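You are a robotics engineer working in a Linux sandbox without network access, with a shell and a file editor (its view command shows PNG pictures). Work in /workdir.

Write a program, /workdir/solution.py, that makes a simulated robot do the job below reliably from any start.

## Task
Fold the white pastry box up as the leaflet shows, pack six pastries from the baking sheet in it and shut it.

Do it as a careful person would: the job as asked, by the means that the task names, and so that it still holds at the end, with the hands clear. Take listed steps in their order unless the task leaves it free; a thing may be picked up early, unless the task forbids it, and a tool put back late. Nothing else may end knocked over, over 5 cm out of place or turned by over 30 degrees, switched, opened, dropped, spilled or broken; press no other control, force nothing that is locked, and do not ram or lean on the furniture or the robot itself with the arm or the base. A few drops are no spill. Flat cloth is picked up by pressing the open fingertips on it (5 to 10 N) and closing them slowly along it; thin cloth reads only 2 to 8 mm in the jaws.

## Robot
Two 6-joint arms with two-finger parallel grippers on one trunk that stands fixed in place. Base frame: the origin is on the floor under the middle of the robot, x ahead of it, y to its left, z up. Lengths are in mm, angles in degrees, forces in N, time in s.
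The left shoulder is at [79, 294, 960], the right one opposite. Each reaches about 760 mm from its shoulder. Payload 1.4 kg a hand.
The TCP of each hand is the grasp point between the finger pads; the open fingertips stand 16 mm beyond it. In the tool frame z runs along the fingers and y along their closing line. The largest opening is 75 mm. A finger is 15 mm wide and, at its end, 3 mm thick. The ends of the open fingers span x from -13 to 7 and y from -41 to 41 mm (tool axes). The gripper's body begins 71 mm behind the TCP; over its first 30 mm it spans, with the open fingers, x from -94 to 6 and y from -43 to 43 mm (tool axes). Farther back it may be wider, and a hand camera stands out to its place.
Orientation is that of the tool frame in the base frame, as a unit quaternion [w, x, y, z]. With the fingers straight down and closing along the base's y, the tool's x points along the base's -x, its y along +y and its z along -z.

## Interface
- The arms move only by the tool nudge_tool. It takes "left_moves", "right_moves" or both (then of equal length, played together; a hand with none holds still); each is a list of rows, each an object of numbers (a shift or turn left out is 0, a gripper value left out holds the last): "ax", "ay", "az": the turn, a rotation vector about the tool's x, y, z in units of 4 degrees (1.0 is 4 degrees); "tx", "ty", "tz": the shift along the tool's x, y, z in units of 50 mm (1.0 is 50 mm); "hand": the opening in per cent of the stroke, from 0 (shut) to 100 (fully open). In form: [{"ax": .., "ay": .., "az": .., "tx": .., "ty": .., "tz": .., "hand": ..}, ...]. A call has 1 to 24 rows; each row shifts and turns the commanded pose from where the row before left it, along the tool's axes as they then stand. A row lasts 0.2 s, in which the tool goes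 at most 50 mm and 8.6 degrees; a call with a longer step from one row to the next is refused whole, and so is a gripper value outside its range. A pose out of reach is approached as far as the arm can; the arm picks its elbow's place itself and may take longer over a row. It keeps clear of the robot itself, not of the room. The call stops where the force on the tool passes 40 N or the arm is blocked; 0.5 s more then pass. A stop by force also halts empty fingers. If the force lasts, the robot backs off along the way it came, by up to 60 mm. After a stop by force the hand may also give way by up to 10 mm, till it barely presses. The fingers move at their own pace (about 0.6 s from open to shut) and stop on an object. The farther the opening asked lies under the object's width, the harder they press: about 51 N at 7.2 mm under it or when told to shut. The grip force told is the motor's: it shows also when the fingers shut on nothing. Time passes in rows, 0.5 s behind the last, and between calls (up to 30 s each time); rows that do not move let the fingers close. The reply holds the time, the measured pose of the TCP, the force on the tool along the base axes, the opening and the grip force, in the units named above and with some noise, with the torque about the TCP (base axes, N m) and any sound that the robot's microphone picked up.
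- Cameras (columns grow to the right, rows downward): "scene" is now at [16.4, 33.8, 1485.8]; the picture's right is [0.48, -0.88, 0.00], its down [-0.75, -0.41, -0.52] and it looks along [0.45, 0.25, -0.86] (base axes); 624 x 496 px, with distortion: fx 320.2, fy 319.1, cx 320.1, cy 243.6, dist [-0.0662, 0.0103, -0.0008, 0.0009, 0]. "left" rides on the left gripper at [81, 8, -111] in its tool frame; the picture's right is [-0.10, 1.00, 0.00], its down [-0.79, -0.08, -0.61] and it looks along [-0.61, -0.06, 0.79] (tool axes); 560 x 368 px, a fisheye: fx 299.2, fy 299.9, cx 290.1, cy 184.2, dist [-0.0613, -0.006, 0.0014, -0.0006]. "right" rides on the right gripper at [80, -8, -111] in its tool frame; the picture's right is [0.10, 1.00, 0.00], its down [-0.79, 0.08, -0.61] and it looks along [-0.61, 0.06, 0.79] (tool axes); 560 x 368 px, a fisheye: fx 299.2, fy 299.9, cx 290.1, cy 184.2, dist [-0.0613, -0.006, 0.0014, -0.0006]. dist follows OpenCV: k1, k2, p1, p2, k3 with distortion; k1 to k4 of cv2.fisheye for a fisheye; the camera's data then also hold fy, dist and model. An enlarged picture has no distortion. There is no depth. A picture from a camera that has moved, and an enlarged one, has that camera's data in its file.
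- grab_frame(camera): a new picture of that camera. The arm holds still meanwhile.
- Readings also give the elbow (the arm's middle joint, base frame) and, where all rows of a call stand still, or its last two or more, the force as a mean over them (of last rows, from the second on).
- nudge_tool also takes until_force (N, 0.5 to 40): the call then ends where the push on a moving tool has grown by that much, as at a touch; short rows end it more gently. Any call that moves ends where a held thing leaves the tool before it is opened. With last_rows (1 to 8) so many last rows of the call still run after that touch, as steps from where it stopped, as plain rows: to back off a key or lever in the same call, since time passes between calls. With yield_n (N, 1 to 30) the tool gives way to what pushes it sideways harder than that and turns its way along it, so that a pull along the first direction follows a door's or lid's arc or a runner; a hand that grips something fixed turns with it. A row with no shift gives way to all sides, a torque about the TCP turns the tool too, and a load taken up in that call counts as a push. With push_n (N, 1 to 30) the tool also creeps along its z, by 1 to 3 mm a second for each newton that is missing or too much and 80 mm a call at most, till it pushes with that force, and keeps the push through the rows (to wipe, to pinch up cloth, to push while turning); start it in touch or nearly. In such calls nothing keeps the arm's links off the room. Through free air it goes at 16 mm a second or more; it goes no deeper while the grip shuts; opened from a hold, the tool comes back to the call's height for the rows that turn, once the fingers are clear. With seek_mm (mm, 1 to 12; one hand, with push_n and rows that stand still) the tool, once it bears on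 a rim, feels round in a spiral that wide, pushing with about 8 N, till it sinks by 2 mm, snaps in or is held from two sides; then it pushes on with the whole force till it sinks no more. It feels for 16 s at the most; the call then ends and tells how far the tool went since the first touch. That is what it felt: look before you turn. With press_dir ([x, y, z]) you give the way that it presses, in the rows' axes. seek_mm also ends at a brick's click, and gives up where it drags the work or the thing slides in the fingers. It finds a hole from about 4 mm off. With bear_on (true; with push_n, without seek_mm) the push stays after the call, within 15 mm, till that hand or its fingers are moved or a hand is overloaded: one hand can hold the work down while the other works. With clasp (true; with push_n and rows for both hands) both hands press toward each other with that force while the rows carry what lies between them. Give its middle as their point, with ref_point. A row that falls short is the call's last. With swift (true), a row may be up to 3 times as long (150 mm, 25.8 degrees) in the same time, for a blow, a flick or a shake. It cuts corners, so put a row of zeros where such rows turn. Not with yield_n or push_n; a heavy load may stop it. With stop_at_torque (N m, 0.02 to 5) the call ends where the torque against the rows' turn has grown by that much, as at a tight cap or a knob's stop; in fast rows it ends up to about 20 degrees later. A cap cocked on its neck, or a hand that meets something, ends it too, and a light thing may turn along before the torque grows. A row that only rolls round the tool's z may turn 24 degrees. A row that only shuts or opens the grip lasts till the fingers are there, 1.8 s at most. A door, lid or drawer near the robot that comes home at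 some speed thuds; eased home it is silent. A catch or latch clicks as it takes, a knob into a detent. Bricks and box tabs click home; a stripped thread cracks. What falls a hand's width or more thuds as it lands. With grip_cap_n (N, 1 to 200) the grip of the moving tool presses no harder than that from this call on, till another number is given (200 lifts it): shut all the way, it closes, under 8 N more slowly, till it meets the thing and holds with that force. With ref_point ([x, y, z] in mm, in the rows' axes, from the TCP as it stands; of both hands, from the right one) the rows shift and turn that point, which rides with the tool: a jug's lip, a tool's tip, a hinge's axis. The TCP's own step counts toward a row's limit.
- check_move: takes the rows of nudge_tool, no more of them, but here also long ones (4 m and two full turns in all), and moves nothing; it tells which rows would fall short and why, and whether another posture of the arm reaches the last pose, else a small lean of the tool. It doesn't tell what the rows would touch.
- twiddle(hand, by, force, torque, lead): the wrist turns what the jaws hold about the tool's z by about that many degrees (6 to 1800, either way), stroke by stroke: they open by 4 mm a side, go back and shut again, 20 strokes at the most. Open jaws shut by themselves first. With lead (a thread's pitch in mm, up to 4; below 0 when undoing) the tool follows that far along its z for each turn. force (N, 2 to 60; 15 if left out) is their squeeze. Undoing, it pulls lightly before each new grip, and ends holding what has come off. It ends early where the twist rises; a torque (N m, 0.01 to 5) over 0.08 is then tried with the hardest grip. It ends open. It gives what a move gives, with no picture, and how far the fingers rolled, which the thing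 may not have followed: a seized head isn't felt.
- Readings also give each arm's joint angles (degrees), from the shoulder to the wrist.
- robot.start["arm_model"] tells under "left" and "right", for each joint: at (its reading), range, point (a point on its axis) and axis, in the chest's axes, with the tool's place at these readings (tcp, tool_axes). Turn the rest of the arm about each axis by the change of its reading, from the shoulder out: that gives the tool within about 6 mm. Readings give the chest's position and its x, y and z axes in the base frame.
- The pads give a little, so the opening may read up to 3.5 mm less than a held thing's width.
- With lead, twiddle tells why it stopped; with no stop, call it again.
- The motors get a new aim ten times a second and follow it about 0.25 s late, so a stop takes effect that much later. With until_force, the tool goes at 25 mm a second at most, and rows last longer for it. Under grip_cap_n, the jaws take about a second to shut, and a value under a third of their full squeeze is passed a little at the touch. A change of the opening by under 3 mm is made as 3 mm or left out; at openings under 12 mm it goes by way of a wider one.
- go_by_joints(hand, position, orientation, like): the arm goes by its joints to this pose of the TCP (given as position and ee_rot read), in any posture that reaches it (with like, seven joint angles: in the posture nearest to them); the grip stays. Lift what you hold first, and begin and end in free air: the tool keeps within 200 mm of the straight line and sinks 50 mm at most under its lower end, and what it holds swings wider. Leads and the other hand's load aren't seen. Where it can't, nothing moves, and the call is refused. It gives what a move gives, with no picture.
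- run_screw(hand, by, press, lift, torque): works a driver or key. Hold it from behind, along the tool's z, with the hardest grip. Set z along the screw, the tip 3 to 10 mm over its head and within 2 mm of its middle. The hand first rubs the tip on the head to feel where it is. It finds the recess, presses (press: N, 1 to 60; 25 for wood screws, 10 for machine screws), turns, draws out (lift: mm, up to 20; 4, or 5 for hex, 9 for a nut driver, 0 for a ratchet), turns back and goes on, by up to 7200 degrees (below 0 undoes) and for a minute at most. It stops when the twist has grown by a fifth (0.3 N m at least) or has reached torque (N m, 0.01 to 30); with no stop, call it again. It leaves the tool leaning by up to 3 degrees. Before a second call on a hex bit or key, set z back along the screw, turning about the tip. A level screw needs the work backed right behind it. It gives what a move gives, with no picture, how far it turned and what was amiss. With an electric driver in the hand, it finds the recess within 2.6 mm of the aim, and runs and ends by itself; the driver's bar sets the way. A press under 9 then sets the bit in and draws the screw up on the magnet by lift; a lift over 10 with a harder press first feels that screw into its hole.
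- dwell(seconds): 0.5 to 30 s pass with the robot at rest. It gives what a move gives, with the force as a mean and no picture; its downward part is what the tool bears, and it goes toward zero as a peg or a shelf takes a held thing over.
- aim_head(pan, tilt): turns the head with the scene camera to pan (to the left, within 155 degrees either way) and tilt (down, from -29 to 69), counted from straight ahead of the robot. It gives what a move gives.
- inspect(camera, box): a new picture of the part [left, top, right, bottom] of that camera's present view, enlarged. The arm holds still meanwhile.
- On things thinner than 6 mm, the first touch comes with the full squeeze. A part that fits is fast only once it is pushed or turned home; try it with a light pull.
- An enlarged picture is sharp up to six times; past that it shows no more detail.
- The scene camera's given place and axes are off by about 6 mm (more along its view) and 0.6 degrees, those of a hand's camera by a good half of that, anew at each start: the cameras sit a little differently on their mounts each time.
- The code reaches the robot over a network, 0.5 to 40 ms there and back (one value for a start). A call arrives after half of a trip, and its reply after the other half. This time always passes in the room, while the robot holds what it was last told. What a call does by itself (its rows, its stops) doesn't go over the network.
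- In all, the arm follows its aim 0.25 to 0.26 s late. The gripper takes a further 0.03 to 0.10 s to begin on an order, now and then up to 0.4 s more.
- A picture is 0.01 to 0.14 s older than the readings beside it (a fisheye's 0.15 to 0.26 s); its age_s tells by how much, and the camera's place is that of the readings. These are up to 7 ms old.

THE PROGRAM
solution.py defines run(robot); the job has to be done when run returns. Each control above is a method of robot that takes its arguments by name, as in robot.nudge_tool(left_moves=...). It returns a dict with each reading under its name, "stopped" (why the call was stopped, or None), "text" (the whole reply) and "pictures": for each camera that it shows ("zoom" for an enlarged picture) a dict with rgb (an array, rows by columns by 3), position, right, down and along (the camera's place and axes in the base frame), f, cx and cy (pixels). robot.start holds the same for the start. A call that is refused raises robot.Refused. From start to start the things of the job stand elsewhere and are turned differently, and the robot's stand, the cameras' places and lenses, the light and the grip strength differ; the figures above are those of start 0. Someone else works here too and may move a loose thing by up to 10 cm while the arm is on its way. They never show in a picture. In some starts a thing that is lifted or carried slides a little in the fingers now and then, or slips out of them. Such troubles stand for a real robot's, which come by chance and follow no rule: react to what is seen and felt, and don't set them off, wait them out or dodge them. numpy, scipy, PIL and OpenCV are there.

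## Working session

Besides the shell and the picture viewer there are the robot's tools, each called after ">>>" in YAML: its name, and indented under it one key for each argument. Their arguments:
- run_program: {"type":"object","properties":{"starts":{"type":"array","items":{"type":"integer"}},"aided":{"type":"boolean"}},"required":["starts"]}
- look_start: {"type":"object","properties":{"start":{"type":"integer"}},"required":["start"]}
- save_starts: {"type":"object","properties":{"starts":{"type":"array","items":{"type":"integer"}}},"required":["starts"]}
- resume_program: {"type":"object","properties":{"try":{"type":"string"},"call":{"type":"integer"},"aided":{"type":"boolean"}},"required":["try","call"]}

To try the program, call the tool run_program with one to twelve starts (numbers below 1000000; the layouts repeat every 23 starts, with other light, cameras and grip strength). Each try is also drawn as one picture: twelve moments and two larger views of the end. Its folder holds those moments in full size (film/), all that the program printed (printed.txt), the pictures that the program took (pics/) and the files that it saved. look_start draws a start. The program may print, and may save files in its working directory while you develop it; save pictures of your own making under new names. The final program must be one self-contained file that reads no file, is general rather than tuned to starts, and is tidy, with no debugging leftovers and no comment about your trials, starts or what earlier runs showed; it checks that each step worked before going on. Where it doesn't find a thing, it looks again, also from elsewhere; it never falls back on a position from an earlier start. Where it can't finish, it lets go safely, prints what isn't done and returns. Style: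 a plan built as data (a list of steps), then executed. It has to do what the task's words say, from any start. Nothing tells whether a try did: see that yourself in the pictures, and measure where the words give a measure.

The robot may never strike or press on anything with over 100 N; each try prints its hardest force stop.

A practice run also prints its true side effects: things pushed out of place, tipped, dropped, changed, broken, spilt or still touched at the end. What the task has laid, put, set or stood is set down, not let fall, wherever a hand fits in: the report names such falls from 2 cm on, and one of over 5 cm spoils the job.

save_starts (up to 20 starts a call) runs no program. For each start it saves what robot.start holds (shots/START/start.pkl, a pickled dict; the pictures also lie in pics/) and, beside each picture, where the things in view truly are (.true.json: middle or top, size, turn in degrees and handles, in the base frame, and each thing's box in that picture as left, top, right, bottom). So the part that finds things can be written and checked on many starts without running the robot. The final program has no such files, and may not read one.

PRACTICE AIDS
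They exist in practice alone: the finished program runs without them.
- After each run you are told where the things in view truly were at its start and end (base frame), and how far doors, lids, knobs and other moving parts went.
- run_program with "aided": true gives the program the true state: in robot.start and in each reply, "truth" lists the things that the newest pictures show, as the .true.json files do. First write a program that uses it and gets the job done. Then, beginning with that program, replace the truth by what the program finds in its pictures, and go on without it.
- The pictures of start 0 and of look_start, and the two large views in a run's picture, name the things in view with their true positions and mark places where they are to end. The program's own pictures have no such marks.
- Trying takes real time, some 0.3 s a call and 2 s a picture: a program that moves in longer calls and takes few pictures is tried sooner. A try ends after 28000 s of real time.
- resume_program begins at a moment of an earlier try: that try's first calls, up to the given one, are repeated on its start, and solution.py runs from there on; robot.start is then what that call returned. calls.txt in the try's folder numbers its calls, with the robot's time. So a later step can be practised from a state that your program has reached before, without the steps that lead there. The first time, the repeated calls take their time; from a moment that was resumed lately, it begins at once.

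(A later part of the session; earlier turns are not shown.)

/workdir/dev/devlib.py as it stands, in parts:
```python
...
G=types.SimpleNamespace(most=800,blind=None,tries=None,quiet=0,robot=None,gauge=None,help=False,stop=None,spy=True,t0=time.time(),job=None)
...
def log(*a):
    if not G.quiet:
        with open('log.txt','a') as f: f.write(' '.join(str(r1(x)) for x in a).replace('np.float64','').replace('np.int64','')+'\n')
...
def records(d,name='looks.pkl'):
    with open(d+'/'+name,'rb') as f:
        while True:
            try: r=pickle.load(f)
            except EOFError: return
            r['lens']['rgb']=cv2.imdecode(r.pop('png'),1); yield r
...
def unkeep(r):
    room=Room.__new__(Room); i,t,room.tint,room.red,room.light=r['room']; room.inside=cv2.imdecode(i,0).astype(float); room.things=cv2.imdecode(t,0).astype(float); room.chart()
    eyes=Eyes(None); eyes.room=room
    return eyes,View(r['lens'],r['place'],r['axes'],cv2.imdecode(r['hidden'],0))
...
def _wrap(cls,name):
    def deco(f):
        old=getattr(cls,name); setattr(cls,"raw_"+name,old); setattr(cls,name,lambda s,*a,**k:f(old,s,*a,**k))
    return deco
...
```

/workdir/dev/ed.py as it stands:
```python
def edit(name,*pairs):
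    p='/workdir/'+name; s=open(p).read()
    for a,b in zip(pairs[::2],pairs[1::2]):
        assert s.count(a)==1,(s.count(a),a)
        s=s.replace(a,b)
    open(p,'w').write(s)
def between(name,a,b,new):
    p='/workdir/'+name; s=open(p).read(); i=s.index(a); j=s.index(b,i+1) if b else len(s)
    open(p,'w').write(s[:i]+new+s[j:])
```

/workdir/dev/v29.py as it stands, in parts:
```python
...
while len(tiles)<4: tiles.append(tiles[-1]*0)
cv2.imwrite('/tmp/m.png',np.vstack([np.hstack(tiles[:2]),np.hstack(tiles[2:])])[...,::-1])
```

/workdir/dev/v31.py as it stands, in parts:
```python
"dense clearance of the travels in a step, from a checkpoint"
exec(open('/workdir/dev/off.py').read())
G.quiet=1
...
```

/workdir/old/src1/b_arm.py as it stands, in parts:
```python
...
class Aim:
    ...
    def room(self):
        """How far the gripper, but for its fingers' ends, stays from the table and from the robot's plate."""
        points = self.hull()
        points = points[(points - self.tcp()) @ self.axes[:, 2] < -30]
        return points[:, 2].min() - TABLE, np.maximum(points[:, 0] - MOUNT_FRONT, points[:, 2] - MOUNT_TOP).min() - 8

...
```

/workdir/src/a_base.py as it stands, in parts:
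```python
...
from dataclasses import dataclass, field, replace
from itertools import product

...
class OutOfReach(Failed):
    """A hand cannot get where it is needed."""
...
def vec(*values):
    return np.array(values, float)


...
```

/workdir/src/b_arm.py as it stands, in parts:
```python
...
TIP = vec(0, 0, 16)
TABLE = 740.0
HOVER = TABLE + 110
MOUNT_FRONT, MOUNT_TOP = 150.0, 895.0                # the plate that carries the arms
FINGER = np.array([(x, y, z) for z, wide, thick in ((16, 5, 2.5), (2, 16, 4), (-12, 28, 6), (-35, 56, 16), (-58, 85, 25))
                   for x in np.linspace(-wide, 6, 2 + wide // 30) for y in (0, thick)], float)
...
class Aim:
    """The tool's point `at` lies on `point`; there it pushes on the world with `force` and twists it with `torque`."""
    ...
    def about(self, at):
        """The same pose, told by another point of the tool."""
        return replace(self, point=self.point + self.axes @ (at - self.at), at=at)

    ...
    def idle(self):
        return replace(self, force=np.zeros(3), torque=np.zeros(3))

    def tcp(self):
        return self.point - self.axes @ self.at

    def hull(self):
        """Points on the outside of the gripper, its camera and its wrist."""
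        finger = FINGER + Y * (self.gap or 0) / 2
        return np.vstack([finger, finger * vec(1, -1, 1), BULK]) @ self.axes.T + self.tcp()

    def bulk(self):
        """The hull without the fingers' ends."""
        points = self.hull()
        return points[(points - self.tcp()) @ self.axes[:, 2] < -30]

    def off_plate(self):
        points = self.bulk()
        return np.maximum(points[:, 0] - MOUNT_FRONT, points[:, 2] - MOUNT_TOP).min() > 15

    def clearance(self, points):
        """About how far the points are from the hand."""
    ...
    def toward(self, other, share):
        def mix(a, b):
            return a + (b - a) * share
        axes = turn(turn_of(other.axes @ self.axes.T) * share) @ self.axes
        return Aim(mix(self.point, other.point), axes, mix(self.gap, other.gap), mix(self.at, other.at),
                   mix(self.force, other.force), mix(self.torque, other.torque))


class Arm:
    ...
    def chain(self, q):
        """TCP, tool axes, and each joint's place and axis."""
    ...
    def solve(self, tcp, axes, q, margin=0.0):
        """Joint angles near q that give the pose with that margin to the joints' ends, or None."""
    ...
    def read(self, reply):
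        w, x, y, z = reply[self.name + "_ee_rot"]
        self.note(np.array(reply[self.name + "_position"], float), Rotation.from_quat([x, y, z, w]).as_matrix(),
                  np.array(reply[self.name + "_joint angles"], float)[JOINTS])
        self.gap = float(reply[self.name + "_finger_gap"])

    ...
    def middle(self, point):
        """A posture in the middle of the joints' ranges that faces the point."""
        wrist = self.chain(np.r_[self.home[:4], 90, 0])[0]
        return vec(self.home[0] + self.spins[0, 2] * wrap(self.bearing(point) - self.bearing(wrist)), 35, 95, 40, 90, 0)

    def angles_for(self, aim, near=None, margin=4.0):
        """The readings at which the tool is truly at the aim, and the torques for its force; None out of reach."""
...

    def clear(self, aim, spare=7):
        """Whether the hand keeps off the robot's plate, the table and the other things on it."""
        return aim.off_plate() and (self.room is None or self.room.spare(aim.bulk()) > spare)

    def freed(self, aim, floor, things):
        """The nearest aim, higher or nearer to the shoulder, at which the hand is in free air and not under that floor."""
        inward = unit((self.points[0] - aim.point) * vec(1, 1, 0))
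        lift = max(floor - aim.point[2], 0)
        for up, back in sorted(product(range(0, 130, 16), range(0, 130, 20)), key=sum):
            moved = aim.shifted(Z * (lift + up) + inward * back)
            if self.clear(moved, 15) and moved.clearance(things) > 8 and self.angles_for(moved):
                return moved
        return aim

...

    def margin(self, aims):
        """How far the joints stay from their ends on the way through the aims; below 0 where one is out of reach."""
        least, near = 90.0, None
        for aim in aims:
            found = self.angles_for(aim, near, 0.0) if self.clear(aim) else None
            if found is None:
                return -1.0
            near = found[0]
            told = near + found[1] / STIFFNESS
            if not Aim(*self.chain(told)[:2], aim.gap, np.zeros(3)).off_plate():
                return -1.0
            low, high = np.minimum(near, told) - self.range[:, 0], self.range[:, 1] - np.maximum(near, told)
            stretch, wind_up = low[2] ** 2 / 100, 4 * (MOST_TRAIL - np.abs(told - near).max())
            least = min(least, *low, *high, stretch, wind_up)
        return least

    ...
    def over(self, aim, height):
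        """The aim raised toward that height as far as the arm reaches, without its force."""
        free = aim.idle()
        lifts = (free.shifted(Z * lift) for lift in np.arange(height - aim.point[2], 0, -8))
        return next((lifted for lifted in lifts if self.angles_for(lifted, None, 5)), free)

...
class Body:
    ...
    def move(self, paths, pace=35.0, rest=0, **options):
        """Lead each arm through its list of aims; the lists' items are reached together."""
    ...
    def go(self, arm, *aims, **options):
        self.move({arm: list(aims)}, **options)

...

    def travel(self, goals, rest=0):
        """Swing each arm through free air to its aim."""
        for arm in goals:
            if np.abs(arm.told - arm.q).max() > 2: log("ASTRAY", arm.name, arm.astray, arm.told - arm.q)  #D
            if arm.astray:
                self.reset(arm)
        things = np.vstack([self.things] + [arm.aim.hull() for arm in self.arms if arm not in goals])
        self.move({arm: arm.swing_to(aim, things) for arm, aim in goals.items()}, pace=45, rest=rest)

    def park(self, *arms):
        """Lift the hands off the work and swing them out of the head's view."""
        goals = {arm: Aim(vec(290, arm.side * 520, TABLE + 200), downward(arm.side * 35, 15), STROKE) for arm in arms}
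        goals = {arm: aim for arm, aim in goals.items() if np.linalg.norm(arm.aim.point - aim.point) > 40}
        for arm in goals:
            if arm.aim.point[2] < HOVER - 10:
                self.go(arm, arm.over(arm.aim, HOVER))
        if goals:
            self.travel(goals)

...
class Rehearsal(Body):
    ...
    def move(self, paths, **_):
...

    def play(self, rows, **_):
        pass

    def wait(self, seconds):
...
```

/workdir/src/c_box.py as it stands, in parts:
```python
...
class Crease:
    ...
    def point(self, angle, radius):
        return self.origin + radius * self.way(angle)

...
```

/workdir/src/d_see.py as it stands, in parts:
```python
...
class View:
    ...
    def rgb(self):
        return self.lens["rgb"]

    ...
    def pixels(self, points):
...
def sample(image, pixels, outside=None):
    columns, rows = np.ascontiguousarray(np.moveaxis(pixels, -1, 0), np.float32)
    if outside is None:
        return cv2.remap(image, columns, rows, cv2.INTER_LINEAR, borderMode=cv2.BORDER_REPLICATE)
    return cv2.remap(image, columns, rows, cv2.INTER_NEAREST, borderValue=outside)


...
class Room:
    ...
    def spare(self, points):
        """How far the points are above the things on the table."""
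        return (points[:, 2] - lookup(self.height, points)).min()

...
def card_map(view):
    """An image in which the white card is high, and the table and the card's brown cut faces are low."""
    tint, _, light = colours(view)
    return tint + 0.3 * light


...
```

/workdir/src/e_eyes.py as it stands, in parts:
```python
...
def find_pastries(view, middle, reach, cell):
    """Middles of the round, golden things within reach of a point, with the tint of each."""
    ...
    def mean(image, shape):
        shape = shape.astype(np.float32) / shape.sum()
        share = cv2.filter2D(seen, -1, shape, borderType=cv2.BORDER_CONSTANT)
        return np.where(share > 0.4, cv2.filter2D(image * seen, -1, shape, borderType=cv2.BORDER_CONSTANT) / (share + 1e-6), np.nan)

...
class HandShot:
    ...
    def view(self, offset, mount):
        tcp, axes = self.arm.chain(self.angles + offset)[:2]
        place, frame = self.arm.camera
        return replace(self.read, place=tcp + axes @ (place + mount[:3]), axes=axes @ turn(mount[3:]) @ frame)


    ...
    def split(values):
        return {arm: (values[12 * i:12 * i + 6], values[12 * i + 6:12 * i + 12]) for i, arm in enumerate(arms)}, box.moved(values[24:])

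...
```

View /workdir/runs/069_start3/film.png

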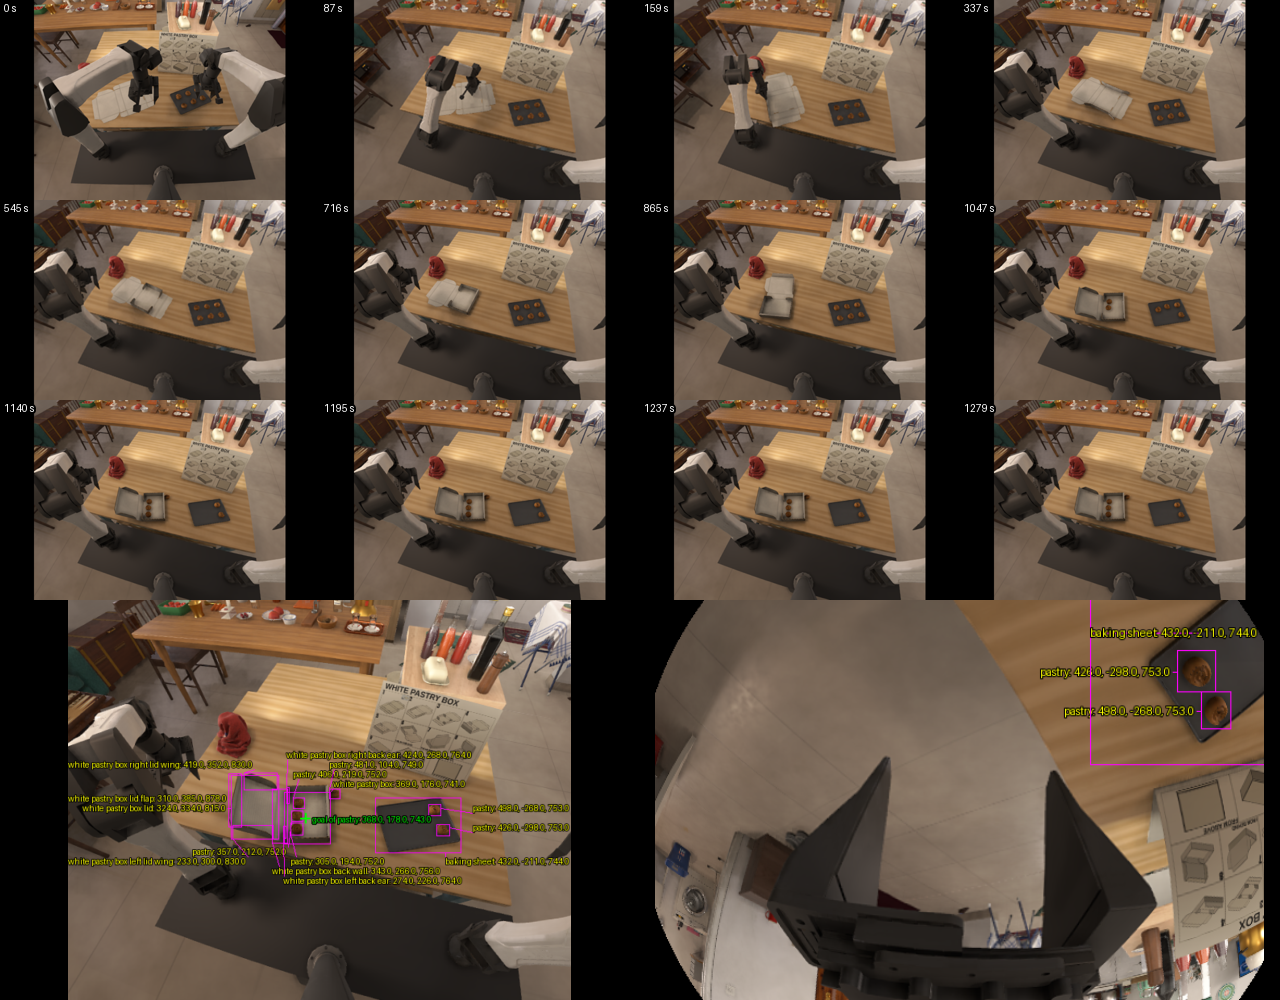

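```bash
cd /workdir; cp -r src old/src4; cat dev/off.py; cat > /tmp/e.py <<'E'
exec(open('/workdir/dev/ed.py').read())
between('src/b_arm.py','    def freed(self','    def margin(self','''    def spaces(self, aim, things):
        """How far the hand is from the things, from the table with what stands on it, and from the robot's plate."""
        return vec(aim.clearance(things), self.room.spare(aim.hull()) if self.room else 999, aim.off_plate())

    def by_joints(self, first, last, bow):
        """Aims on the way that the joints take between two aims, with shoulder and elbow bowed aside by that much."""
        start, end = (self.solve(aim.tcp(), aim.axes, seed, -5) for aim, seed in ((first, self.wanted), (last, self.middle(last.point))))
        if start is None or end is None:
            return []
        count = max(int(np.ceil(np.abs(end - start).max() / 9)), 4 if any(bow) else 1)
        postures = [start + (end - start) * share + np.sin(np.pi * share) ** 0.6 * vec(0, *bow, 0, 0, 0) for share in np.arange(1, count) / count]
        poses = [self.chain(np.clip(q, self.range[:, 0] + 5, self.range[:, 1] - 5))[:2] for q in postures]
        return [Aim(tcp + axes @ TIP, axes, last.gap) for tcp, axes in poses]

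    def swing_to(self, aim, things):
        """Aims that lead to this one through free air: up as far as need be, over by the joints, and down."""
        if self.angles_for(aim) is None:
            raise OutOfReach(f"the {self.name} hand cannot reach {aim.point.round()}")
        ends = [end.idle().about(TIP) for end in (self.aim, aim)]
        spaces = [np.maximum(self.spaces(end, things), 0) for end in ends]

        @cache
        def raised(end, lift):
            return self.over(ends[end], ends[end].point[2] + lift)

        def crowding(path, bound):
            total = 0.0
            for a, b in zip(path, path[1:]):
                count = 1 + int(np.linalg.norm(a.hull() - b.hull(), axis=1).max() / 20)
                for pose in (a.toward(b, share) for share in np.arange(1, count + 1) / count):
                    gained = [space - 2 + 0.25 * np.linalg.norm(pose.point - end.point) for space, end in zip(spaces, ends)]
                    total += (np.clip(np.min([FREE_AIR, *gained], axis=0) - self.spaces(pose, things), 0, 40) ** 2).sum()
                    if total > bound:
                        return total
            return total

        chosen, least = None, np.inf
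        for detour, up, down, bow in DETOURS:
            if detour >= least:
                break
            first, last = raised(0, up), raised(1, down)
            path = [ends[0]] + [first] * (up > 0) + self.by_joints(first, last, bow) + [last] * (down > 0)
            cost = detour + crowding(path + ends[1:], least - detour)
            if cost < least:
                chosen, least = path[1:], cost
                why = up, down, bow  #D
        if least > 100 and not G.quiet: log('  crowded', self.name, least, why, spaces)  #D
        if least > CRAMPED:
            raise OutOfReach(f"the {self.name} hand has no free way to {aim.point.round()}")
        return chosen + [aim]

''')
edit('src/b_arm.py','''    def off_plate(self):
        points = self.bulk()
        return np.maximum(points[:, 0] - MOUNT_FRONT, points[:, 2] - MOUNT_TOP).min() > 15
''','''    def off_plate(self):
        """How far the hand is from the robot's plate."""
        points = self.bulk()
        return np.maximum(points[:, 0] - MOUNT_FRONT, points[:, 2] - MOUNT_TOP).min()
''','''        return aim.off_plate() and (self.room is None or self.room.spare(aim.bulk()) > spare)''',
'''        return aim.off_plate() > 15 and (self.room is None or self.room.spare(aim.bulk()) > 7)''',
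'def clear(self, aim, spare=7):','def clear(self, aim):',
'''            if not Aim(*self.chain(told)[:2], aim.gap, np.zeros(3)).off_plate():''','''            if Aim(*self.chain(told)[:2], aim.gap, np.zeros(3)).off_plate() <= 15:''',
'''FINGER = np.array(''','''FREE_AIR = vec(30, 40, 25)                           # a travelling hand's distance from the box, the table and the plate
CRAMPED = 3000.0                                     # a way that lacks more of that, summed in squares, is not taken
DETOURS = sorted(((up + down) / 8 + (abs(bow[0]) + abs(bow[1])) * 0.6, up, down, bow) for up, down, bow in
                 product((0, 40, 80, 130), (0, 40, 80, 130), ((0, 0), (-8, -6), (-16, -12), (0, -20), (-24, -22), (-16, 12))))
FINGER = np.array(''',
'''        goals = {arm: aim for arm, aim in goals.items() if np.linalg.norm(arm.aim.point - aim.point) > 40}
        for arm in goals:
            if arm.aim.point[2] < HOVER - 10:
                self.go(arm, arm.over(arm.aim, HOVER))
''','''        goals = {arm: aim for arm, aim in goals.items() if np.linalg.norm(arm.aim.point - aim.point) > 40}
''',
'''    def play(self, rows, **_):
        pass
''','''    def travel(self, goals, rest=0):
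        for arm, aim in goals.items():
            arm.wanted = arm.middle(aim.point)
        self.move({arm: [aim] for arm, aim in goals.items()})

    def play(self, rows, **_):
        pass
''')
edit('src/a_base.py','from itertools import product','from functools import cache\nfrom itertools import product')
E
python3 /tmp/e.py; dev/mk 'G.help=False; G.most=1300'; python3 --version; cat dev/fake.py | head -80
```

```text
"offline: the program's parts with an ideal robot"
import sys,os,glob
sys.path.insert(0,'/workdir/dev')
from fake import Fake
os.makedirs('/tmp/dry',exist_ok=True); os.chdir('/tmp/dry')
for f in sorted(glob.glob('/workdir/src/[a-z]_*.py'))+['/workdir/dev/devlib.py']: exec(compile(open(f).read(),f,'exec'))
def offline(n=20): return Body(Fake(n))
built
Python 3.13.15
import pickle,numpy as np,json,sys,os,time,glob,functools
from scipy.spatial.transform import Rotation as Ro
from scipy.spatial import cKDTree
@functools.lru_cache(200)
def _hp(gap):
    P=[]
    for z in np.arange(16,-72,-7.):
        x0=np.interp(-z,[-16,12,58,71],[-5,-28,-85,-90]); t=np.interp(-z,[-16,12,55],[2.5,6,25])
        P+=[(x,sd*(gap/2+y),z) for x in np.linspace(x0,6,7) for y in(0,t) for sd in(1,-1)]
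    P+=[(x,y,z) for x in np.linspace(-94,6,8) for y in np.linspace(-45,45,7) for z in(-71,-90,-110,-135)]
    P+=[(-44+45*np.cos(a),45*np.sin(a),z) for a in np.arange(0,6.28,.4) for z in np.arange(-140,-300,-15.)]
    P+=[(88+x,y,-120+z) for x in(-18,0,18) for y in(-25,0,25) for z in(-18,0,18)]+[(x,0,-160+x/2.2) for x in range(0,80,10)]
    return np.array(P,float)
def hand_points(gap): return _hp(round(gap))
class Fake:
    "ideal kinematic robot, to try the rows offline"
    class Refused(Exception): pass
    room=None
    def __init__(s,n):
        s.start=pickle.load(open(f'/workdir/shots/{n}/start.pkl','rb')); s.calls=0; s.rows=0
        s.things=[t for f in sorted(glob.glob(f'/workdir/shots/{n}/pics/000_*.true.json')) for t in json.load(open(f))['things']]
        s.r=dict(s.start,stopped=None,text=''); s.P={}
        for h in('left','right'):
            w,x,y,z=s.r[h+'_ee_rot']; s.P[h]=[np.array(s.r[h+'_position'],float),Ro.from_quat([x,y,z,w]).as_matrix()]
    def nudge_tool(s,**kw):
        s.calls+=1; n=0; track={}
        for h in('left','right'):
            p,R=s.P[h]; rows=kw.get(h+'_moves',[]); track[h]=[(p,R)]; n=max(n,len(rows)); assert len(rows)<=24
            for r in rows:
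                t=np.array([r.get(k,0) for k in('tx','ty','tz')])*50.; a=np.array([r.get(k,0) for k in('ax','ay','az')])*4.
                assert np.linalg.norm(t)<=50 and np.linalg.norm(a)<=8.6,(t,a)
                p=p+R@t; R=R@Ro.from_rotvec(np.radians(a)).as_matrix()
                if 'hand' in r: s.r[h+'_finger_gap']=max(2.5,r['hand']*.75)
                track[h].append((p,R))
            s.P[h]=[p,R]; x,y,z,w=Ro.from_matrix(R).as_quat(); s.r[h+'_position']=p; s.r[h+'_ee_rot']=[w,x,y,z]
        worst=[1e9]*3
        for i in range(1,n+1):
            pts={}
            for h in track:
                p,R=track[h][min(i,len(track[h])-1)]; pts[h]=hand_points(s.r[h+'_finger_gap'])@R.T+p; P=pts[h]; B=P[hand_points(0)[:,2]<-30]
                sp=s.room.spare(B) if s.room else 99
                if sp<worst[1] and s.room: where=(h,i,n,p.round(),B[np.argmin([s.room.spare(b[None]) for b in B])].round() if sp<4 else '')
                worst[1]=min(worst[1],sp); worst[2]=min(worst[2],np.maximum(P[:,0]-150,P[:,2]-895).min())
            if np.linalg.norm(pts['left'].mean(0)-pts['right'].mean(0))<450: worst[0]=min(worst[0],cKDTree(pts['left']).query(pts['right'],distance_upper_bound=30)[0].min())
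        if worst[0]<22 or worst[1]<4 or worst[2]<12:
            with open('log.txt','a') as f: f.write(f'  !! call {s.calls}: hands {worst[0]:.0f} table {worst[1]:.0f} plate {worst[2]:.0f} {where if worst[1]<4 else 0}\n')
        s.rows+=n; s.r['time_s']+=.5+.2*n
        return dict(s.r,pictures={})
    def dwell(s,seconds): s.r['time_s']+=seconds; return dict(s.r,pictures={})
    def aim_head(s,**k): return dict(s.r,pictures={})
if __name__=='__main__':
    src=open('/workdir/solution.py').read()
    for S in map(int,sys.argv[1:]):
        os.makedirs(f'/tmp/dry{S}',exist_ok=True); os.chdir(f'/tmp/dry{S}'); open('log.txt','w')
        exec(src[:src.index('# ---- launch')] if '# ---- launch' in src else src)
        def _read(self,reply):
            w,x,y,z=reply[self.name+'_ee_rot']; self.note(np.array(reply[self.name+'_position'],float),Rotation.from_quat([x,y,z,w]).as_matrix(),self.told if hasattr(self,'told') else np.array(reply[self.name+'_joint angles'],float)[JOINTS]); self.gap=float(reply[self.name+'_finger_gap'])
        Arm.read=_read
        _rf=Arm.row_for
        Arm.row_for=lambda self,q,torque,gap,_rf=_rf:_rf(self,q,torque*0,gap)
        Body.grips=lambda *a:True
        f=Fake(S); B=[t for t in f.things if t['name']=='white pastry box'][0]; blank=Box(*B['centre'][:2],B['yaw'])
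        P=[np.array(c) for c in {tuple(t['centre']) for t in f.things if t['name']=='pastry'}]
        d=f'/workdir/runs/059_start{S}'; body0=Body(f)
        if os.path.exists(d):
            r=next(records(d,'data.pkl')); v=View.of(r['lens'])
            for a,(q,g) in zip(body0.arms,r['arms']): a.true_angles=lambda q=q:q
        else: v=View.of(f.start['pictures']['scene'])
        v.hidden=paint(v,[p for a in body0.arms for p in arm_parts(a)],3); room=Room(v)
        seen=room.search(v,blank,np.arange(-3,4,1.5),40)[0]; v=v.moved(vec(blank.x-seen.x,blank.y-seen.y,0,0,0,0)); room=Room(v); room.update(v,blank); f.room=room
        L=sorted(glob.glob(f'/workdir/runs/*_start{S}/looks.pkl'))
        for l in L[::-1]:
            r=next((r for r in records(os.path.dirname(l)) if r['kind']=='find' and r['n']<120),None)
            if r: room=f.room=unkeep(r)[0].room; break
        for p in P: room.things[np.linalg.norm(GROUND[...,:2]-p[:2],axis=-1)<50]=LOW
        room.chart()
        im=sample(v.rgb,v.pixels(GROUND)).copy()
        for m,c in((room.inside>0,(0,255,0)),(room.inside>25,(0,155,0)),(room.things==LOW,(255,255,0)),(room.things==SOFT,(255,0,255)),(room.things==TALL,(0,0,255)),(silhouette(v,Box(400,290,-92)),(0,255,255))): im[m&(distance_to(~m)<5)]=c
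        cv2.imwrite('room.png',im[::-1,::-1,::-1])
        def survey(s):
```

```bash
cd /workdir; sed -n 80,140p dev/fake.py; cat >> dev/devlib.py <<'E'
if os.environ.get('WAYS'):
    @_wrap(Arm,'swing_to')
    def _(old,s,aim,things):
        t0=time.time(); path=old(s,aim,things); dt=time.time()-t0
        if G.quiet: return path
        P=[s.aim.about(TIP)]+[a.about(TIP) for a in path]
        sp=np.array([s.spaces(a.toward(b,t),things) for a,b in zip(P,P[1:]) for t in np.linspace(0,1,6)])
        log('  way',s.name,len(path),f'{dt:.2f}s','least',sp.min(0),'ends',sp[0][:2],sp[-1][:2],'top',max(a.point[2] for a in P)-TABLE)
        return path
E
dev/mk 'G.help=False; G.most=1300'; (WAYS=1 OMP_NUM_THREADS=1 python3 dev/fake.py 4 > /tmp/o4 2>&1 & WAYS=1 OMP_NUM_THREADS=1 python3 dev/fake.py 11 > /tmp/o11 2>&1; wait); cat /tmp/o4 /tmp/o11 | tail; grep "==\|way\|crowd\|!!\|FAIL" /tmp/dry4/log.txt | sed 's/  */ /g' | cut -c1-130 | awk '/^==/{n=$2} n>=10'
```

```text
        def survey(s):
            s.room=room
            for a in s.body.arms: a.room=room
            return blank
        def calibrate(s,box):
            for a in s.body.arms:
                for aim in viewpoints(a,box): s.body.travel({a:aim})
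                s.body.park(a)
            return box
        def find(s,last,box,doubts):
            log(f'[{f.calls} {f.r["time_s"]:.0f}s]',vec(box.x,box.y,box.yaw),'leeway',room.leeway(box,[(box.x,box.y,box.yaw)])[0]); j=G.job
            j.pastries[:]=[p for p in j.pastries]; return box
        inside=[]
        Eyes.survey,Eyes.calibrate,Eyes.find=survey,calibrate,find
        Eyes.glance=lambda s,b,d:b; Eyes.pastry_near=lambda s,a,p:p; Eyes.pastries=lambda s,b:P+[G.job.box.at(p) for p in inside]
        def moved(s,a,b,old=Hands.move_pastry):
            old(s,a,b)
            if not G.quiet: P[:]=[p for p in P if p is not a]; inside.append(s.box.local(b))
        Hands.move_pastry=moved
        def carried(s,goal,old=Hands.carry_toward):
            R=room.route(s.box,goal); log('  route',len(R),'leeway',room.leeway(s.box,[(p.x,p.y,p.yaw) for p in R]).min()); old(s,goal)
        Hands.carry_toward=carried
        t=time.time(); run(f); L=open('log.txt').read()
        print(S,'pastries',len(P)+len(inside),'DONE' if 'ALL DONE' in L else 'NOT',f.calls,'calls',round(f.r['time_s']),'s; cpu',round(time.time()-t),'failed',L.count('FAILED'),'!!',L.count('!!'),'carries',L.count('route'),flush=True)
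built
prise the right side up: the left hand cannot slide the box
prise the right side up: the left hand cannot slide the box
prise the right side up: the left hand cannot slide the box
prise the right side up: the left hand cannot slide the box
prise the right side up: the left hand cannot slide the box
prise the right side up: the left hand cannot slide the box
prise the right side up: the left hand cannot slide the box
prise the right side up: the left hand cannot slide the box
Not done: prise the right side up
11 pastries 6 NOT 50 calls 125 s; cpu 98 failed 10 !! 0 carries 10
== 10 fold the front wall up (call 174)
 route 5 leeway 20.0
 way left 8 0.01s least [16.5 60.8 80.9] ends [142. 198.4] [16.5 60.8] top 200.0
 way left 10 0.01s least [31. 75.1 86.3] ends [31. 75.1] [129.6 198.4] top 200.0
[172 418s] [420. 300. 0.] leeway 60.0
 way left 11 0.01s least [15.7 65.7 50.8] ends [129.6 198.4] [15.7 65.7] top 200.0
 way left 12 0.03s least [13.5 53.3 58.7] ends [13.5 53.3] [129.6 198.4] top 240.0
[182 452s] [420. 300. 0.] leeway 92.0
== 11 roll the inner wall in till its tabs click (call 194)
 route 5 leeway 49.6
 way left 8 0.01s least [16.5 60.8 68.1] ends [129.6 198.4] [16.5 60.8] top 200.0
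 way left 9 0.01s least [31. 75.1 69.9] ends [31. 75.1] [163.9 198.4] top 200.0
[191 470s] [380. 230. 22.] leeway 49.6
 way left 5 0.01s least [32.4 70. 83.2] ends [163.9 198.4] [46.8 70. ] top 200.0
 way right 10 0.02s least [32.3 64.1 93.8] ends [469. 198.4] [32.3 64.1] top 200.0
 way left 9 0.02s least [ 24.6 70. 112.2] ends [43. 70.] [24.6 76.1] top 117.5
 way left 7 0.01s least [23.1 69. 93.8] ends [23.1 69. ] [163.9 198.4] top 200.0
 way right 13 0.06s least [13.2 61.3 42.2] ends [13.2 61.3] [492.5 198.4] top 200.0
[231 531s] [380. 230. 22.] leeway 107.1
== 12 fold the back wall and the lid up (call 243)
 route 5 leeway 109.6
 way left 9 0.02s least [16.5 60.8 70.7] ends [163.9 198.4] [16.5 60.8] top 200.0
 way left 9 0.01s least [31. 75.1 74.9] ends [31. 75.1] [131.8 198.4] top 200.0
[241 550s] [420. 270. -7.] leeway 109.6
 way left 13 0.02s least [16.1 66.3 87.2] ends [131.8 198.4] [16.1 66.3] top 200.0
 way left 13 0.02s least [13.5 52.3 85.3] ends [13.5 52.3] [131.8 198.4] top 200.0
[251 569s] [420. 270. -7.] leeway 109.6
== 13 fold the lid's flap in (call 264)
 route 4 leeway 95.1
 way left 11 0.02s least [16.5 60.8 93.8] ends [131.8 198.4] [16.5 60.8] top 200.0
 way left 13 0.02s least [31. 75.1 93.8] ends [31. 75.1] [128.7 198.4] top 200.0
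[260 582s] [460. 245. 15.] leeway 95.1
 way left 6 0.01s least [13.4 67.2 47.5] ends [128.7 198.4] [13.4 67.2] top 200.0
 way left 3 0.01s least [ 20. 109.5 65.6] ends [ 20. 109.5] [105.5 198.4] top 200.0
[271 609s] [460. 245. 15.] leeway 95.1
== 14 fold the lid's right wing in (call 285)
 route 14 leeway 98.4
 way left 13 0.02s least [16.5 60.8 93.8] ends [105.5 198.4] [16.5 60.8] top 200.0
 way left 6 0.01s least [31. 75.1 93.1] ends [31. 75.1] [124.9 198.4] top 200.0
[281 627s] [365. 345. -86.] leeway 107.0
 way left 9 0.04s least [22.9 50.9 93.8] ends [124.9 198.4] [22.9 50.9] top 200.0
 way left 6 0.01s least [20.5 86.8 87.2] ends [20.5 86.8] [124.9 198.4] top 200.0
[292 659s] [365. 345. -86.] leeway 107.0
== 15 fold the lid's left wing in (call 307)
 route 3 leeway 107.0
 way left 3 0.01s least [16.5 60.8 70.2] ends [124.9 198.4] [16.5 60.8] top 200.0
 way left 3 0.01s least [31. 75.1 72.1] ends [31. 75.1] [124.9 198.4] top 200.0
[301 669s] [365. 290. -80.] leeway 107.0
 way left 7 0.01s least [22.9 50.9 79.7] ends [124.9 198.4] [22.9 50.9] top 200.0
 way left 6 0.01s least [20.5 86.8 80.4] ends [20.5 86.8] [124.9 198.4] top 200.0
[312 699s] [365. 290. -80.] leeway 107.0
== 16 stand the back wall up (call 328)
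 route 12 leeway 82.3
 way left 4 0.01s least [16.5 60.8 82.2] ends [124.9 198.4] [16.5 60.8] top 200.0
 way left 10 0.01s least [31. 75.1 85.1] ends [31. 75.1] [110.9 198.4] top 200.0
[321 714s] [410. 252.5 0.2] leeway 100.0
 route 3 leeway 96.7
 way left 8 0.02s least [16.5 60.8 93.8] ends [110.9 198.4] [16.5 60.8] top 200.0
 way left 6 0.02s least [31. 75.1 93.8] ends [31. 75.1] [ 88.1 198.4] top 200.0
[330 731s] [425. 240. 27.] leeway 96.7
 way right 12 0.02s least [37.3 84.1 64.4] ends [527.7 198.4] [37.3 96.6] top 200.0
 way left 4 0.01s least [ 25.2 109.3 55. ] ends [ 88.1 198.4] [ 25.2 109.3] top 200.0
 way left 4 0.01s least [ 39.1 187.4 93.8] ends [ 47.6 203.7] [ 77.4 198.4] top 206.0
 way right 11 0.02s least [70.3 46.9 93.8] ends [70.3 46.9] [527.7 198.4] top 200.0
[345 771s] [425. 240. 27.] leeway 96.7
== 17 pack six pastries (call 362)
 route 4 leeway 47.2
 way left 8 0.10s least [16.5 60.8 93.8] ends [ 77.4 198.4] [16.5 60.8] top 247.7
 way left 10 0.12s least [31. 75.1 67.1] ends [31. 75.1] [103.2 198.4] top 250.3
[354 787s] [370. 170. 15.] leeway 47.2
 way left 10 0.06s least [31.3 39. 93.8] ends [103.2 198.4] [61.3 39. ] top 240.0
 way left 8 0.02s least [ 35.6 43.7 123. ] ends [84.1 43.7] [35.6 70.3] top 112.1
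 way left 8 0.15s least [27.4 62.6 93.8] ends [27.4 62.6] [103.2 198.4] top 268.1
[368 812s] [370. 170. 15.] leeway 47.2
 way left 10 0.08s least [55.1 39. 93.8] ends [103.2 198.4] [81.6 39. ] top 249.4
 way left 8 0.02s least [40.3 43.6 68.1] ends [91.8 43.6] [40.3 70.3] top 114.3
 way left 7 0.14s least [32.9 62.3 53.8] ends [32.9 62.3] [103.2 198.4] top 298.9
[382 837s] [370. 170. 15.] leeway 47.2
 way right 9 0.02s least [104.7 35.8 47.7] ends [437.5 198.4] [104.7 35.8] top 200.0
 way right 11 0.03s least [37.4 43.3 64.1] ends [121.4 43.3] [37.6 70.3] top 112.7
 way right 13 0.08s least [15.9 61.2 93.8] ends [15.9 61.2] [437.5 198.4] top 200.0
[396 865s] [370. 170. 15.] leeway 47.2
 way left 11 0.04s least [30.8 31.9 93.8] ends [103.2 198.4] [44.5 31.9] top 200.0
 way left 9 0.02s least [ 38.5 45.5 112.9] ends [63.5 45.5] [38.5 70.3] top 116.3
 way left 9 0.11s least [23.8 54.4 83.1] ends [23.8 54.4] [103.2 198.4] top 257.3
[410 890s] [370. 170. 15.] leeway 47.2
 way left 11 0.06s least [32.1 31.9 93.8] ends [103.2 198.4] [58. 31.9] top 240.0
 way left 9 0.03s least [43.6 43.5 56.1] ends [79.3 43.5] [43.6 70.3] top 115.9
 way left 10 0.19s least [21.2 55.5 27.5] ends [21.2 55.5] [103.2 198.4] top 265.5
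[424 918s] [370. 170. 15.] leeway 47.2
 way right 8 0.02s least [192.5 39. 89.3] ends [437.5 198.4] [192.5 39. ] top 200.0
 way right 8 0.03s least [40.6 42.3 36.9] ends [192.8 42.3] [40.6 70.3] top 111.9
 way right 12 0.09s least [20.3 63.9 22.1] ends [20.3 63.9] [437.5 198.4] top 249.9
[439 945s] [370. 170. 15.] leeway 47.2
== 18 shut the lid (call 456)
 route 4 leeway 61.5
 way left 10 0.12s least [16.5 60.8 68. ] ends [103.2 198.4] [16.5 60.8] top 245.4
 way left 8 0.10s least [31. 75.1 93.8] ends [31. 75.1] [ 77.4 198.4] top 251.4
[448 962s] [425. 240. 27.] leeway 96.7
 way right 12 0.02s least [37.3 84.1 64.4] ends [527.7 198.4] [37.3 96.6] top 200.0
 way left 4 0.01s least [ 39.9 198.2 93.8] ends [ 77.4 198.4] [ 39.9 216.6] top 218.9
 way right 3 0.02s least [ 28. 46.9 118. ] ends [48.7 46.9] [33.6 92.2] top 176.5
 way left 12 0.02s least [44.9 94.6 73.2] ends [ 48. 158.] [61.5 94.6] top 159.8
 way left 10 0.01s least [60.4 94.6 31.4] ends [60.4 94.6] [175.3 198.4] top 200.0
 way right 13 0.07s least [17.5 66.3 74.3] ends [17.5 66.3] [527.7 198.4] top 200.0
[489 1036s] [425. 240. 27.] leeway 96.7
== 99 end (call 507)
```

```bash
cd /workdir; cat /tmp/o4; sed 's/  */ /g' /tmp/dry11/log.txt | cut -c1-150 | grep -v "way \|pinch\|lever\|dragged" | head -30; W=150 dev/lg 069_11 1 3 | head -30
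```

```text
all done
4 pastries 6 DONE 489 calls 1036 s; cpu 37 failed 0 !! 12 carries 12
== 0 find the flat blank (call 0)
== 1 prise a side up (call 19)
 pose [440. 280. 147.] margin 9.7 of 1
 pose [440. 280. 147.] here margin 12.7 of 1
 pose [440. 280. 147.] here margin 15.0 of 1
 pose [440. 280. 147.] here margin 15.0 of 1
== 2 prise the left side up (call 53)
== 3 prise the right side up (call 53)
 pose [400. 290. -92.] margin 12.0 of 1
FAILED prise the right side up the left hand cannot slide the box
 pose [400. 290. -92.] margin 12.0 of 1
FAILED prise the right side up the left hand cannot slide the box
 pose [400. 290. -92.] margin 12.0 of 1
FAILED prise the right side up the left hand cannot slide the box
 pose [400. 290. -92.] margin 12.0 of 1
FAILED prise the right side up the left hand cannot slide the box
 pose [400. 290. -92.] margin 12.0 of 1
FAILED prise the right side up the left hand cannot slide the box
 pose [400. 290. -92.] margin 12.0 of 1
FAILED prise the right side up the left hand cannot slide the box
 pose [400. 290. -92.] margin 12.0 of 1
FAILED prise the right side up the left hand cannot slide the box
 pose [400. 290. -92.] margin 12.0 of 1
FAILED prise the right side up the left hand cannot slide the box
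 pose [400. 290. -92.] margin 12.0 of 1
FAILED prise the right side up the left hand cannot slide the box
 pose [400. 290. -92.] margin 12.0 of 1
FAILED prise the right side up the left hand cannot slide the box
NOT DONE prise the right side up
end 125s real 98s
== 1 prise a side up (call 48)
 pose [440. 280. 148.1] margin 9.5 of 1
 dragged [ 6.2 -4.4 1.8] [ -3.1 3.5 -10. ]
[60 97s] q277/313 [465.6 252.8 152.3] | err [-0. 0. -0.1] 
 pose [465.6 252.8 152.3] here margin 15.0 of 1
 lever ((-25.0), -1) 0.0 gap 48.4 exp 51.6 [-3.7 -1.6 0.8]
[74 124s] q275/309 [464.9 253.7 152.5] rs=6 | err [-0.1 0.2 0.3] 
 pose [464.9 253.7 152.5] here margin 10.0 of 1
 lever ((-0.0), -1) 5.9 gap 63.2 exp 68.0 [-2.1 -2.1 0.7]
[88 151s] q277/310 [467.9 251.5 152.5] rs=30 | err [-0.2 0. 0.2] 
== 2 prise the left side up (call 88)
 pose [400. 290. -92.] margin 12.0 of 1
 take ('right side', 43.1, 1, -42, 0=14.0), 65)
 pinch 2.6 [ 5.6 -2.5 6.3] [ 4.7 -0.4 -8.7]
[102 178s] q240/260 [401. 304.2 -93.5] rs=49 | err [-0.7 -0.6 0.4] 
 pose [401. 304.2 -93.5] here margin 15.0 of 1
 lever ((-25.0), 1) 0.0 gap 55.6 exp 51.6 [-2.1 1.8 1. ]
[115 196s] q210/220 [401.5 302.1 -93.3] ls=7 | err [-1.1 -0.7 -0.1] 
 pose [401.5 302.1 -93.3] here margin 15.0 of 1
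 lever ((-25.0), 1) 6.7 gap 70.2 exp 68.0 [-0.6 0.5 1.1]
[128 214s] q221/231 [401.8 299.8 -93.1] ls=36 | err [-1.1 -1. 0.1] ls+3
== 3 prise the right side up (call 128)
```

```bash
cd /workdir; cat dev/v29.py; cat > dev/v32.py <<'E'
"hand shots of pastries: montage with truth and detections"
exec(open('/workdir/dev/off.py').read())
items=[a.split(':') for a in sys.argv[1:]]; out=[]
for run,ns in items:
    ns=list(map(int,ns.split(','))); d='/workdir/runs/'+run.replace('_','_start')
    R=[r for r in records(d) if r['kind'] in('hand','wide')]
    for n in ns:
        r=min(R,key=lambda r:abs(r['n']-n)); eyes,v=unkeep(r); im=v.rgb.copy()
        for t in r['pastries'] or []: cv2.circle(im,tuple(v.pixels(t).round().astype(int).tolist()),2,(0,255,0),-1)
        print(run,r['n'],r['kind'],[t.round() for t in r['pastries']])
        out.append(cv2.resize(im,(560,368)))
while len(out)%2: out.append(out[0]*0)
cv2.imwrite('/tmp/m.png',np.vstack([np.hstack(out[i:i+2]) for i in range(0,len(out),2)])[...,::-1])
E
python3 dev/v32.py 069_3:630,644,558,577 069_11:695,566
```

```text
import sys; sys.argv=sys.argv
exec(open('/workdir/solution.py').read().split('# ---- launch')[0])
d='/workdir/runs/%s_start%s'%tuple(sys.argv[1].split('_')); a,b=map(int,sys.argv[2:4])
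tiles=[]
for r in records(d):
    if a<=r['n']<=b and r['kind'] in('wide','find'):
        eyes,view=unkeep(r); box=r['truth'] or r['prior']
        found=find_pastries(view,(450,50),520,CELL/2) if r['kind']=='wide' else find_pastries(view,box.at(0,0),110,1.0)
        print(r['n'],r['kind'],'tint',round(eyes.room.tint,2),[(tuple(box.local(p)[:2].round()),round(float(t),2)) for p,t in found if np.abs(box.local(p)).max()<120], len(found))
        if r['pastries'] and r['kind']=='wide': print('   true',[tuple(box.local(p).round()) for p in r['pastries'] if np.abs(box.local(p)).max()<120])
        img=view.rgb.copy()
        for p,t in found: cv2.circle(img,tuple(view.pixels(p).round().astype(int)),3,(255,0,0),-1)
        tiles.append(cv2.resize(img,(624,496)))
tiles=tiles[-4:]
while len(tiles)<4: tiles.append(tiles[-1]*0)
cv2.imwrite('/tmp/m.png',np.vstack([np.hstack(tiles[:2]),np.hstack(tiles[2:])])[...,::-1])
069_3 629 hand [array([409., 221., 752.]), array([360., 214., 752.]), array([308., 194., 752.]), array([483.,  97., 749.]), array([ 437., -295.,  753.]), array([ 509., -264.,  753.])]
069_3 643 hand [array([409., 221., 752.]), array([360., 214., 752.]), array([308., 195., 752.]), array([485., 108., 749.]), array([ 437., -295.,  753.]), array([ 509., -264.,  753.])]
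069_3 556 hand [array([ 375., -152.,  753.]), array([ 477., -193.,  753.]), array([ 406., -224.,  753.]), array([ 509., -264.,  753.]), array([ 437., -295.,  753.]), array([ 446., -121.,  753.])]
069_3 575 hand [array([409., 221., 752.]), array([ 477., -193.,  753.]), array([ 434., -133.,  753.]), array([ 509., -264.,  753.]), array([ 437., -295.,  753.]), array([ 375., -152.,  753.])]
069_11 694 hand [array([420., 192., 752.]), array([364., 177., 752.]), array([306., 163., 752.]), array([431., 131., 752.]), array([377., 115., 752.]), array([427.,   2., 749.])]
069_11 563 hand [array([ 447., -250.,  753.]), array([ 560., -382.,  753.]), array([ 417., -321.,  753.]), array([ 520., -280.,  753.]), array([ 489., -352.,  753.]), array([ 591., -310.,  753.])]
```

View /tmp/m.png

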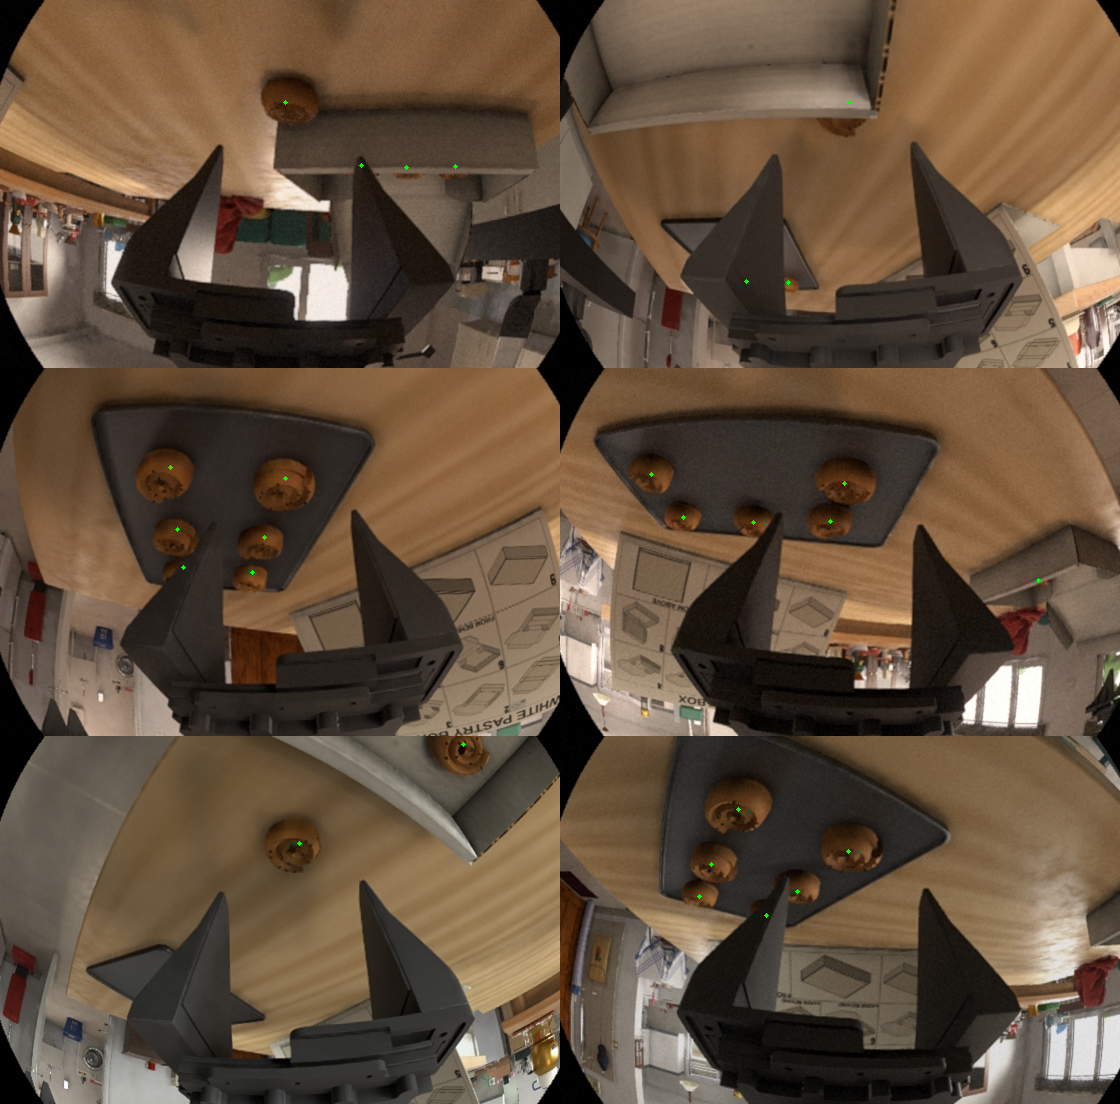

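```bash
cd /workdir; cat > dev/v33.py <<'E'
"outline fit of pastries against truth"
exec(open('/workdir/dev/off.py').read())
def shape(prof): return np.array([(r*np.cos(a),r*np.sin(a),z) for r,z in prof for a in np.arange(32)*np.pi/16])
def fit_pastry(view,place,reach,P):
    rim=P[ConvexHull(view.pixels(place+P)).vertices]
    steps=np.arange(-reach,reach+1.0)
    middles=place+np.array(list(product(steps,steps,[0])))
    image=card_map(view)
    inner,outer=(view.pixels(middles[:,None]+rim*s) for s in (0.88,1.12))
    fit=(np.clip(sample(image,outer)-sample(image,inner),0,0.4)*(sample(view.hidden,outer,1)==0)).mean(1)
    return middles[fit.argmax()],fit.max()
profs={'a':((22,0),(20,5),(20,-5),(15,9),(15,-9)),'b':((21,0),(19.5,4),(19.5,-5),(13,9),(16,-9)),'c':((20,0),(19,4),(19,-5),(13,9),(15,-9))}
for run in ('069_3','069_11','066_20'):
    d='/workdir/runs/'+run.replace('_','_start'); n0=int([l for l in open(d+'/log.txt') if l.startswith('== 17')][0].split()[-1][:-1])
    for r in records(d):
        if r['kind']=='hand' and n0<r['n']<n0+(110 if run=='069_3' else 160) and r['pastries']:
            eyes,v=unkeep(r); P=np.array(r['pastries'])
            t=P[np.argmin(np.linalg.norm(v.pixels(P)-(285,115),axis=1))]
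            old=min([p for p,_ in find_pastries(v,t,70,1.0)],key=lambda p:np.linalg.norm(p-t),default=t+99)
            print(run,r['n'],'z',round(t[2]),'old',(old-t)[:2],*[(lambda m,s:f'{k} {(m-t)[:2]} {s:.2f}')(*fit_pastry(v,t+vec(3,-3,0),20,shape(p))) for k,p in profs.items()])
E
python3 dev/v33.py
```

```text
069_3 556 z 753 old [ 3.9 -7. ] a [ 2. -7.] 0.40 b [ 3. -7.] 0.36 c [ 4. -6.] 0.33
069_3 575 z 753 old [-1.   0.5] a [-3.  0.] 0.37 b [-1. -1.] 0.36 c [-1. -1.] 0.36
069_3 594 z 753 old [-1.2 -1.4] a [-2. -1.] 0.40 b [ 0. -1.] 0.40 c [ 0. -2.] 0.40
069_3 613 z 753 old [-6.5 -1.5] a [-4.  0.] 0.40 b [-2.  0.] 0.39 c [-3. -1.] 0.39
069_3 629 z 749 old [ -3.7 -11.8] a [-4.  0.] 0.35 b [-3.  1.] 0.39 c [-3.  0.] 0.38
069_3 643 z 749 old [ -5.5 -24. ] a [-4. -6.] 0.13 b [-3. -7.] 0.13 c [-3. -8.] 0.14
069_11 563 z 753 old [-2.4  1.3] a [-3.  1.] 0.40 b [-1.  1.] 0.40 c [-2.  1.] 0.39
069_11 583 z 753 old [-3.3 -1.9] a [-5. -3.] 0.40 b [-3. -3.] 0.39 c [-2. -2.] 0.39
069_11 603 z 753 old [-3.1 -1.7] a [-3. -2.] 0.39 b [-2. -3.] 0.39 c [-2. -2.] 0.39
069_11 623 z 753 old [-1.3 -1. ] a [-3. -1.] 0.40 b [-2. -1.] 0.39 c [-2.  0.] 0.38
069_11 642 z 753 old [-0.2 -0.3] a [-1. -1.] 0.40 b [-2. -1.] 0.40 c [-1. -1.] 0.40
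069_11 656 z 753 old [-0.3 -0.8] a [-1. -2.] 0.40 b [-1. -2.] 0.40 c [-1. -1.] 0.40
069_11 676 z 753 old [-2.5 -1.6] a [-3. -2.] 0.40 b [-3. -3.] 0.40 c [-1. -1.] 0.39
069_11 694 z 749 old [-5.6 -1.6] a [-3. -4.] 0.34 b [-2. -5.] 0.38 c [-2. -6.] 0.38
066_20 620 z 753 old [4.3 2.3] a [3. 3.] 0.40 b [3. 3.] 0.39 c [4. 2.] 0.38
066_20 638 z 753 old [5.2 0.1] a [-1.  6.] 0.36 b [1. 5.] 0.35 c [1. 4.] 0.33
066_20 658 z 753 old [5.1 0.8] a [3. 3.] 0.39 b [5. 3.] 0.38 c [4. 3.] 0.33
066_20 689 z 753 old [-6.4 -2.8] a [-7. -2.] 0.40 b [-6. -3.] 0.40 c [-5. -2.] 0.40
066_20 708 z 753 old [-5.9 -2.3] a [-6. -2.] 0.40 b [-7. -3.] 0.40 c [-6. -3.] 0.40
066_20 727 z 753 old [-3.4 -3.2] a [-4. -4.] 0.39 b [-5. -4.] 0.40 c [-4. -4.] 0.40
066_20 747 z 753 old [-5.1 -2.8] a [-4. -3.] 0.38 b [-4. -4.] 0.40 c [-5. -4.] 0.40
066_20 770 z 753 old [-4.1 -3.6] a [-5. -4.] 0.39 b [-6. -4.] 0.40 c [-5. -5.] 0.40
```

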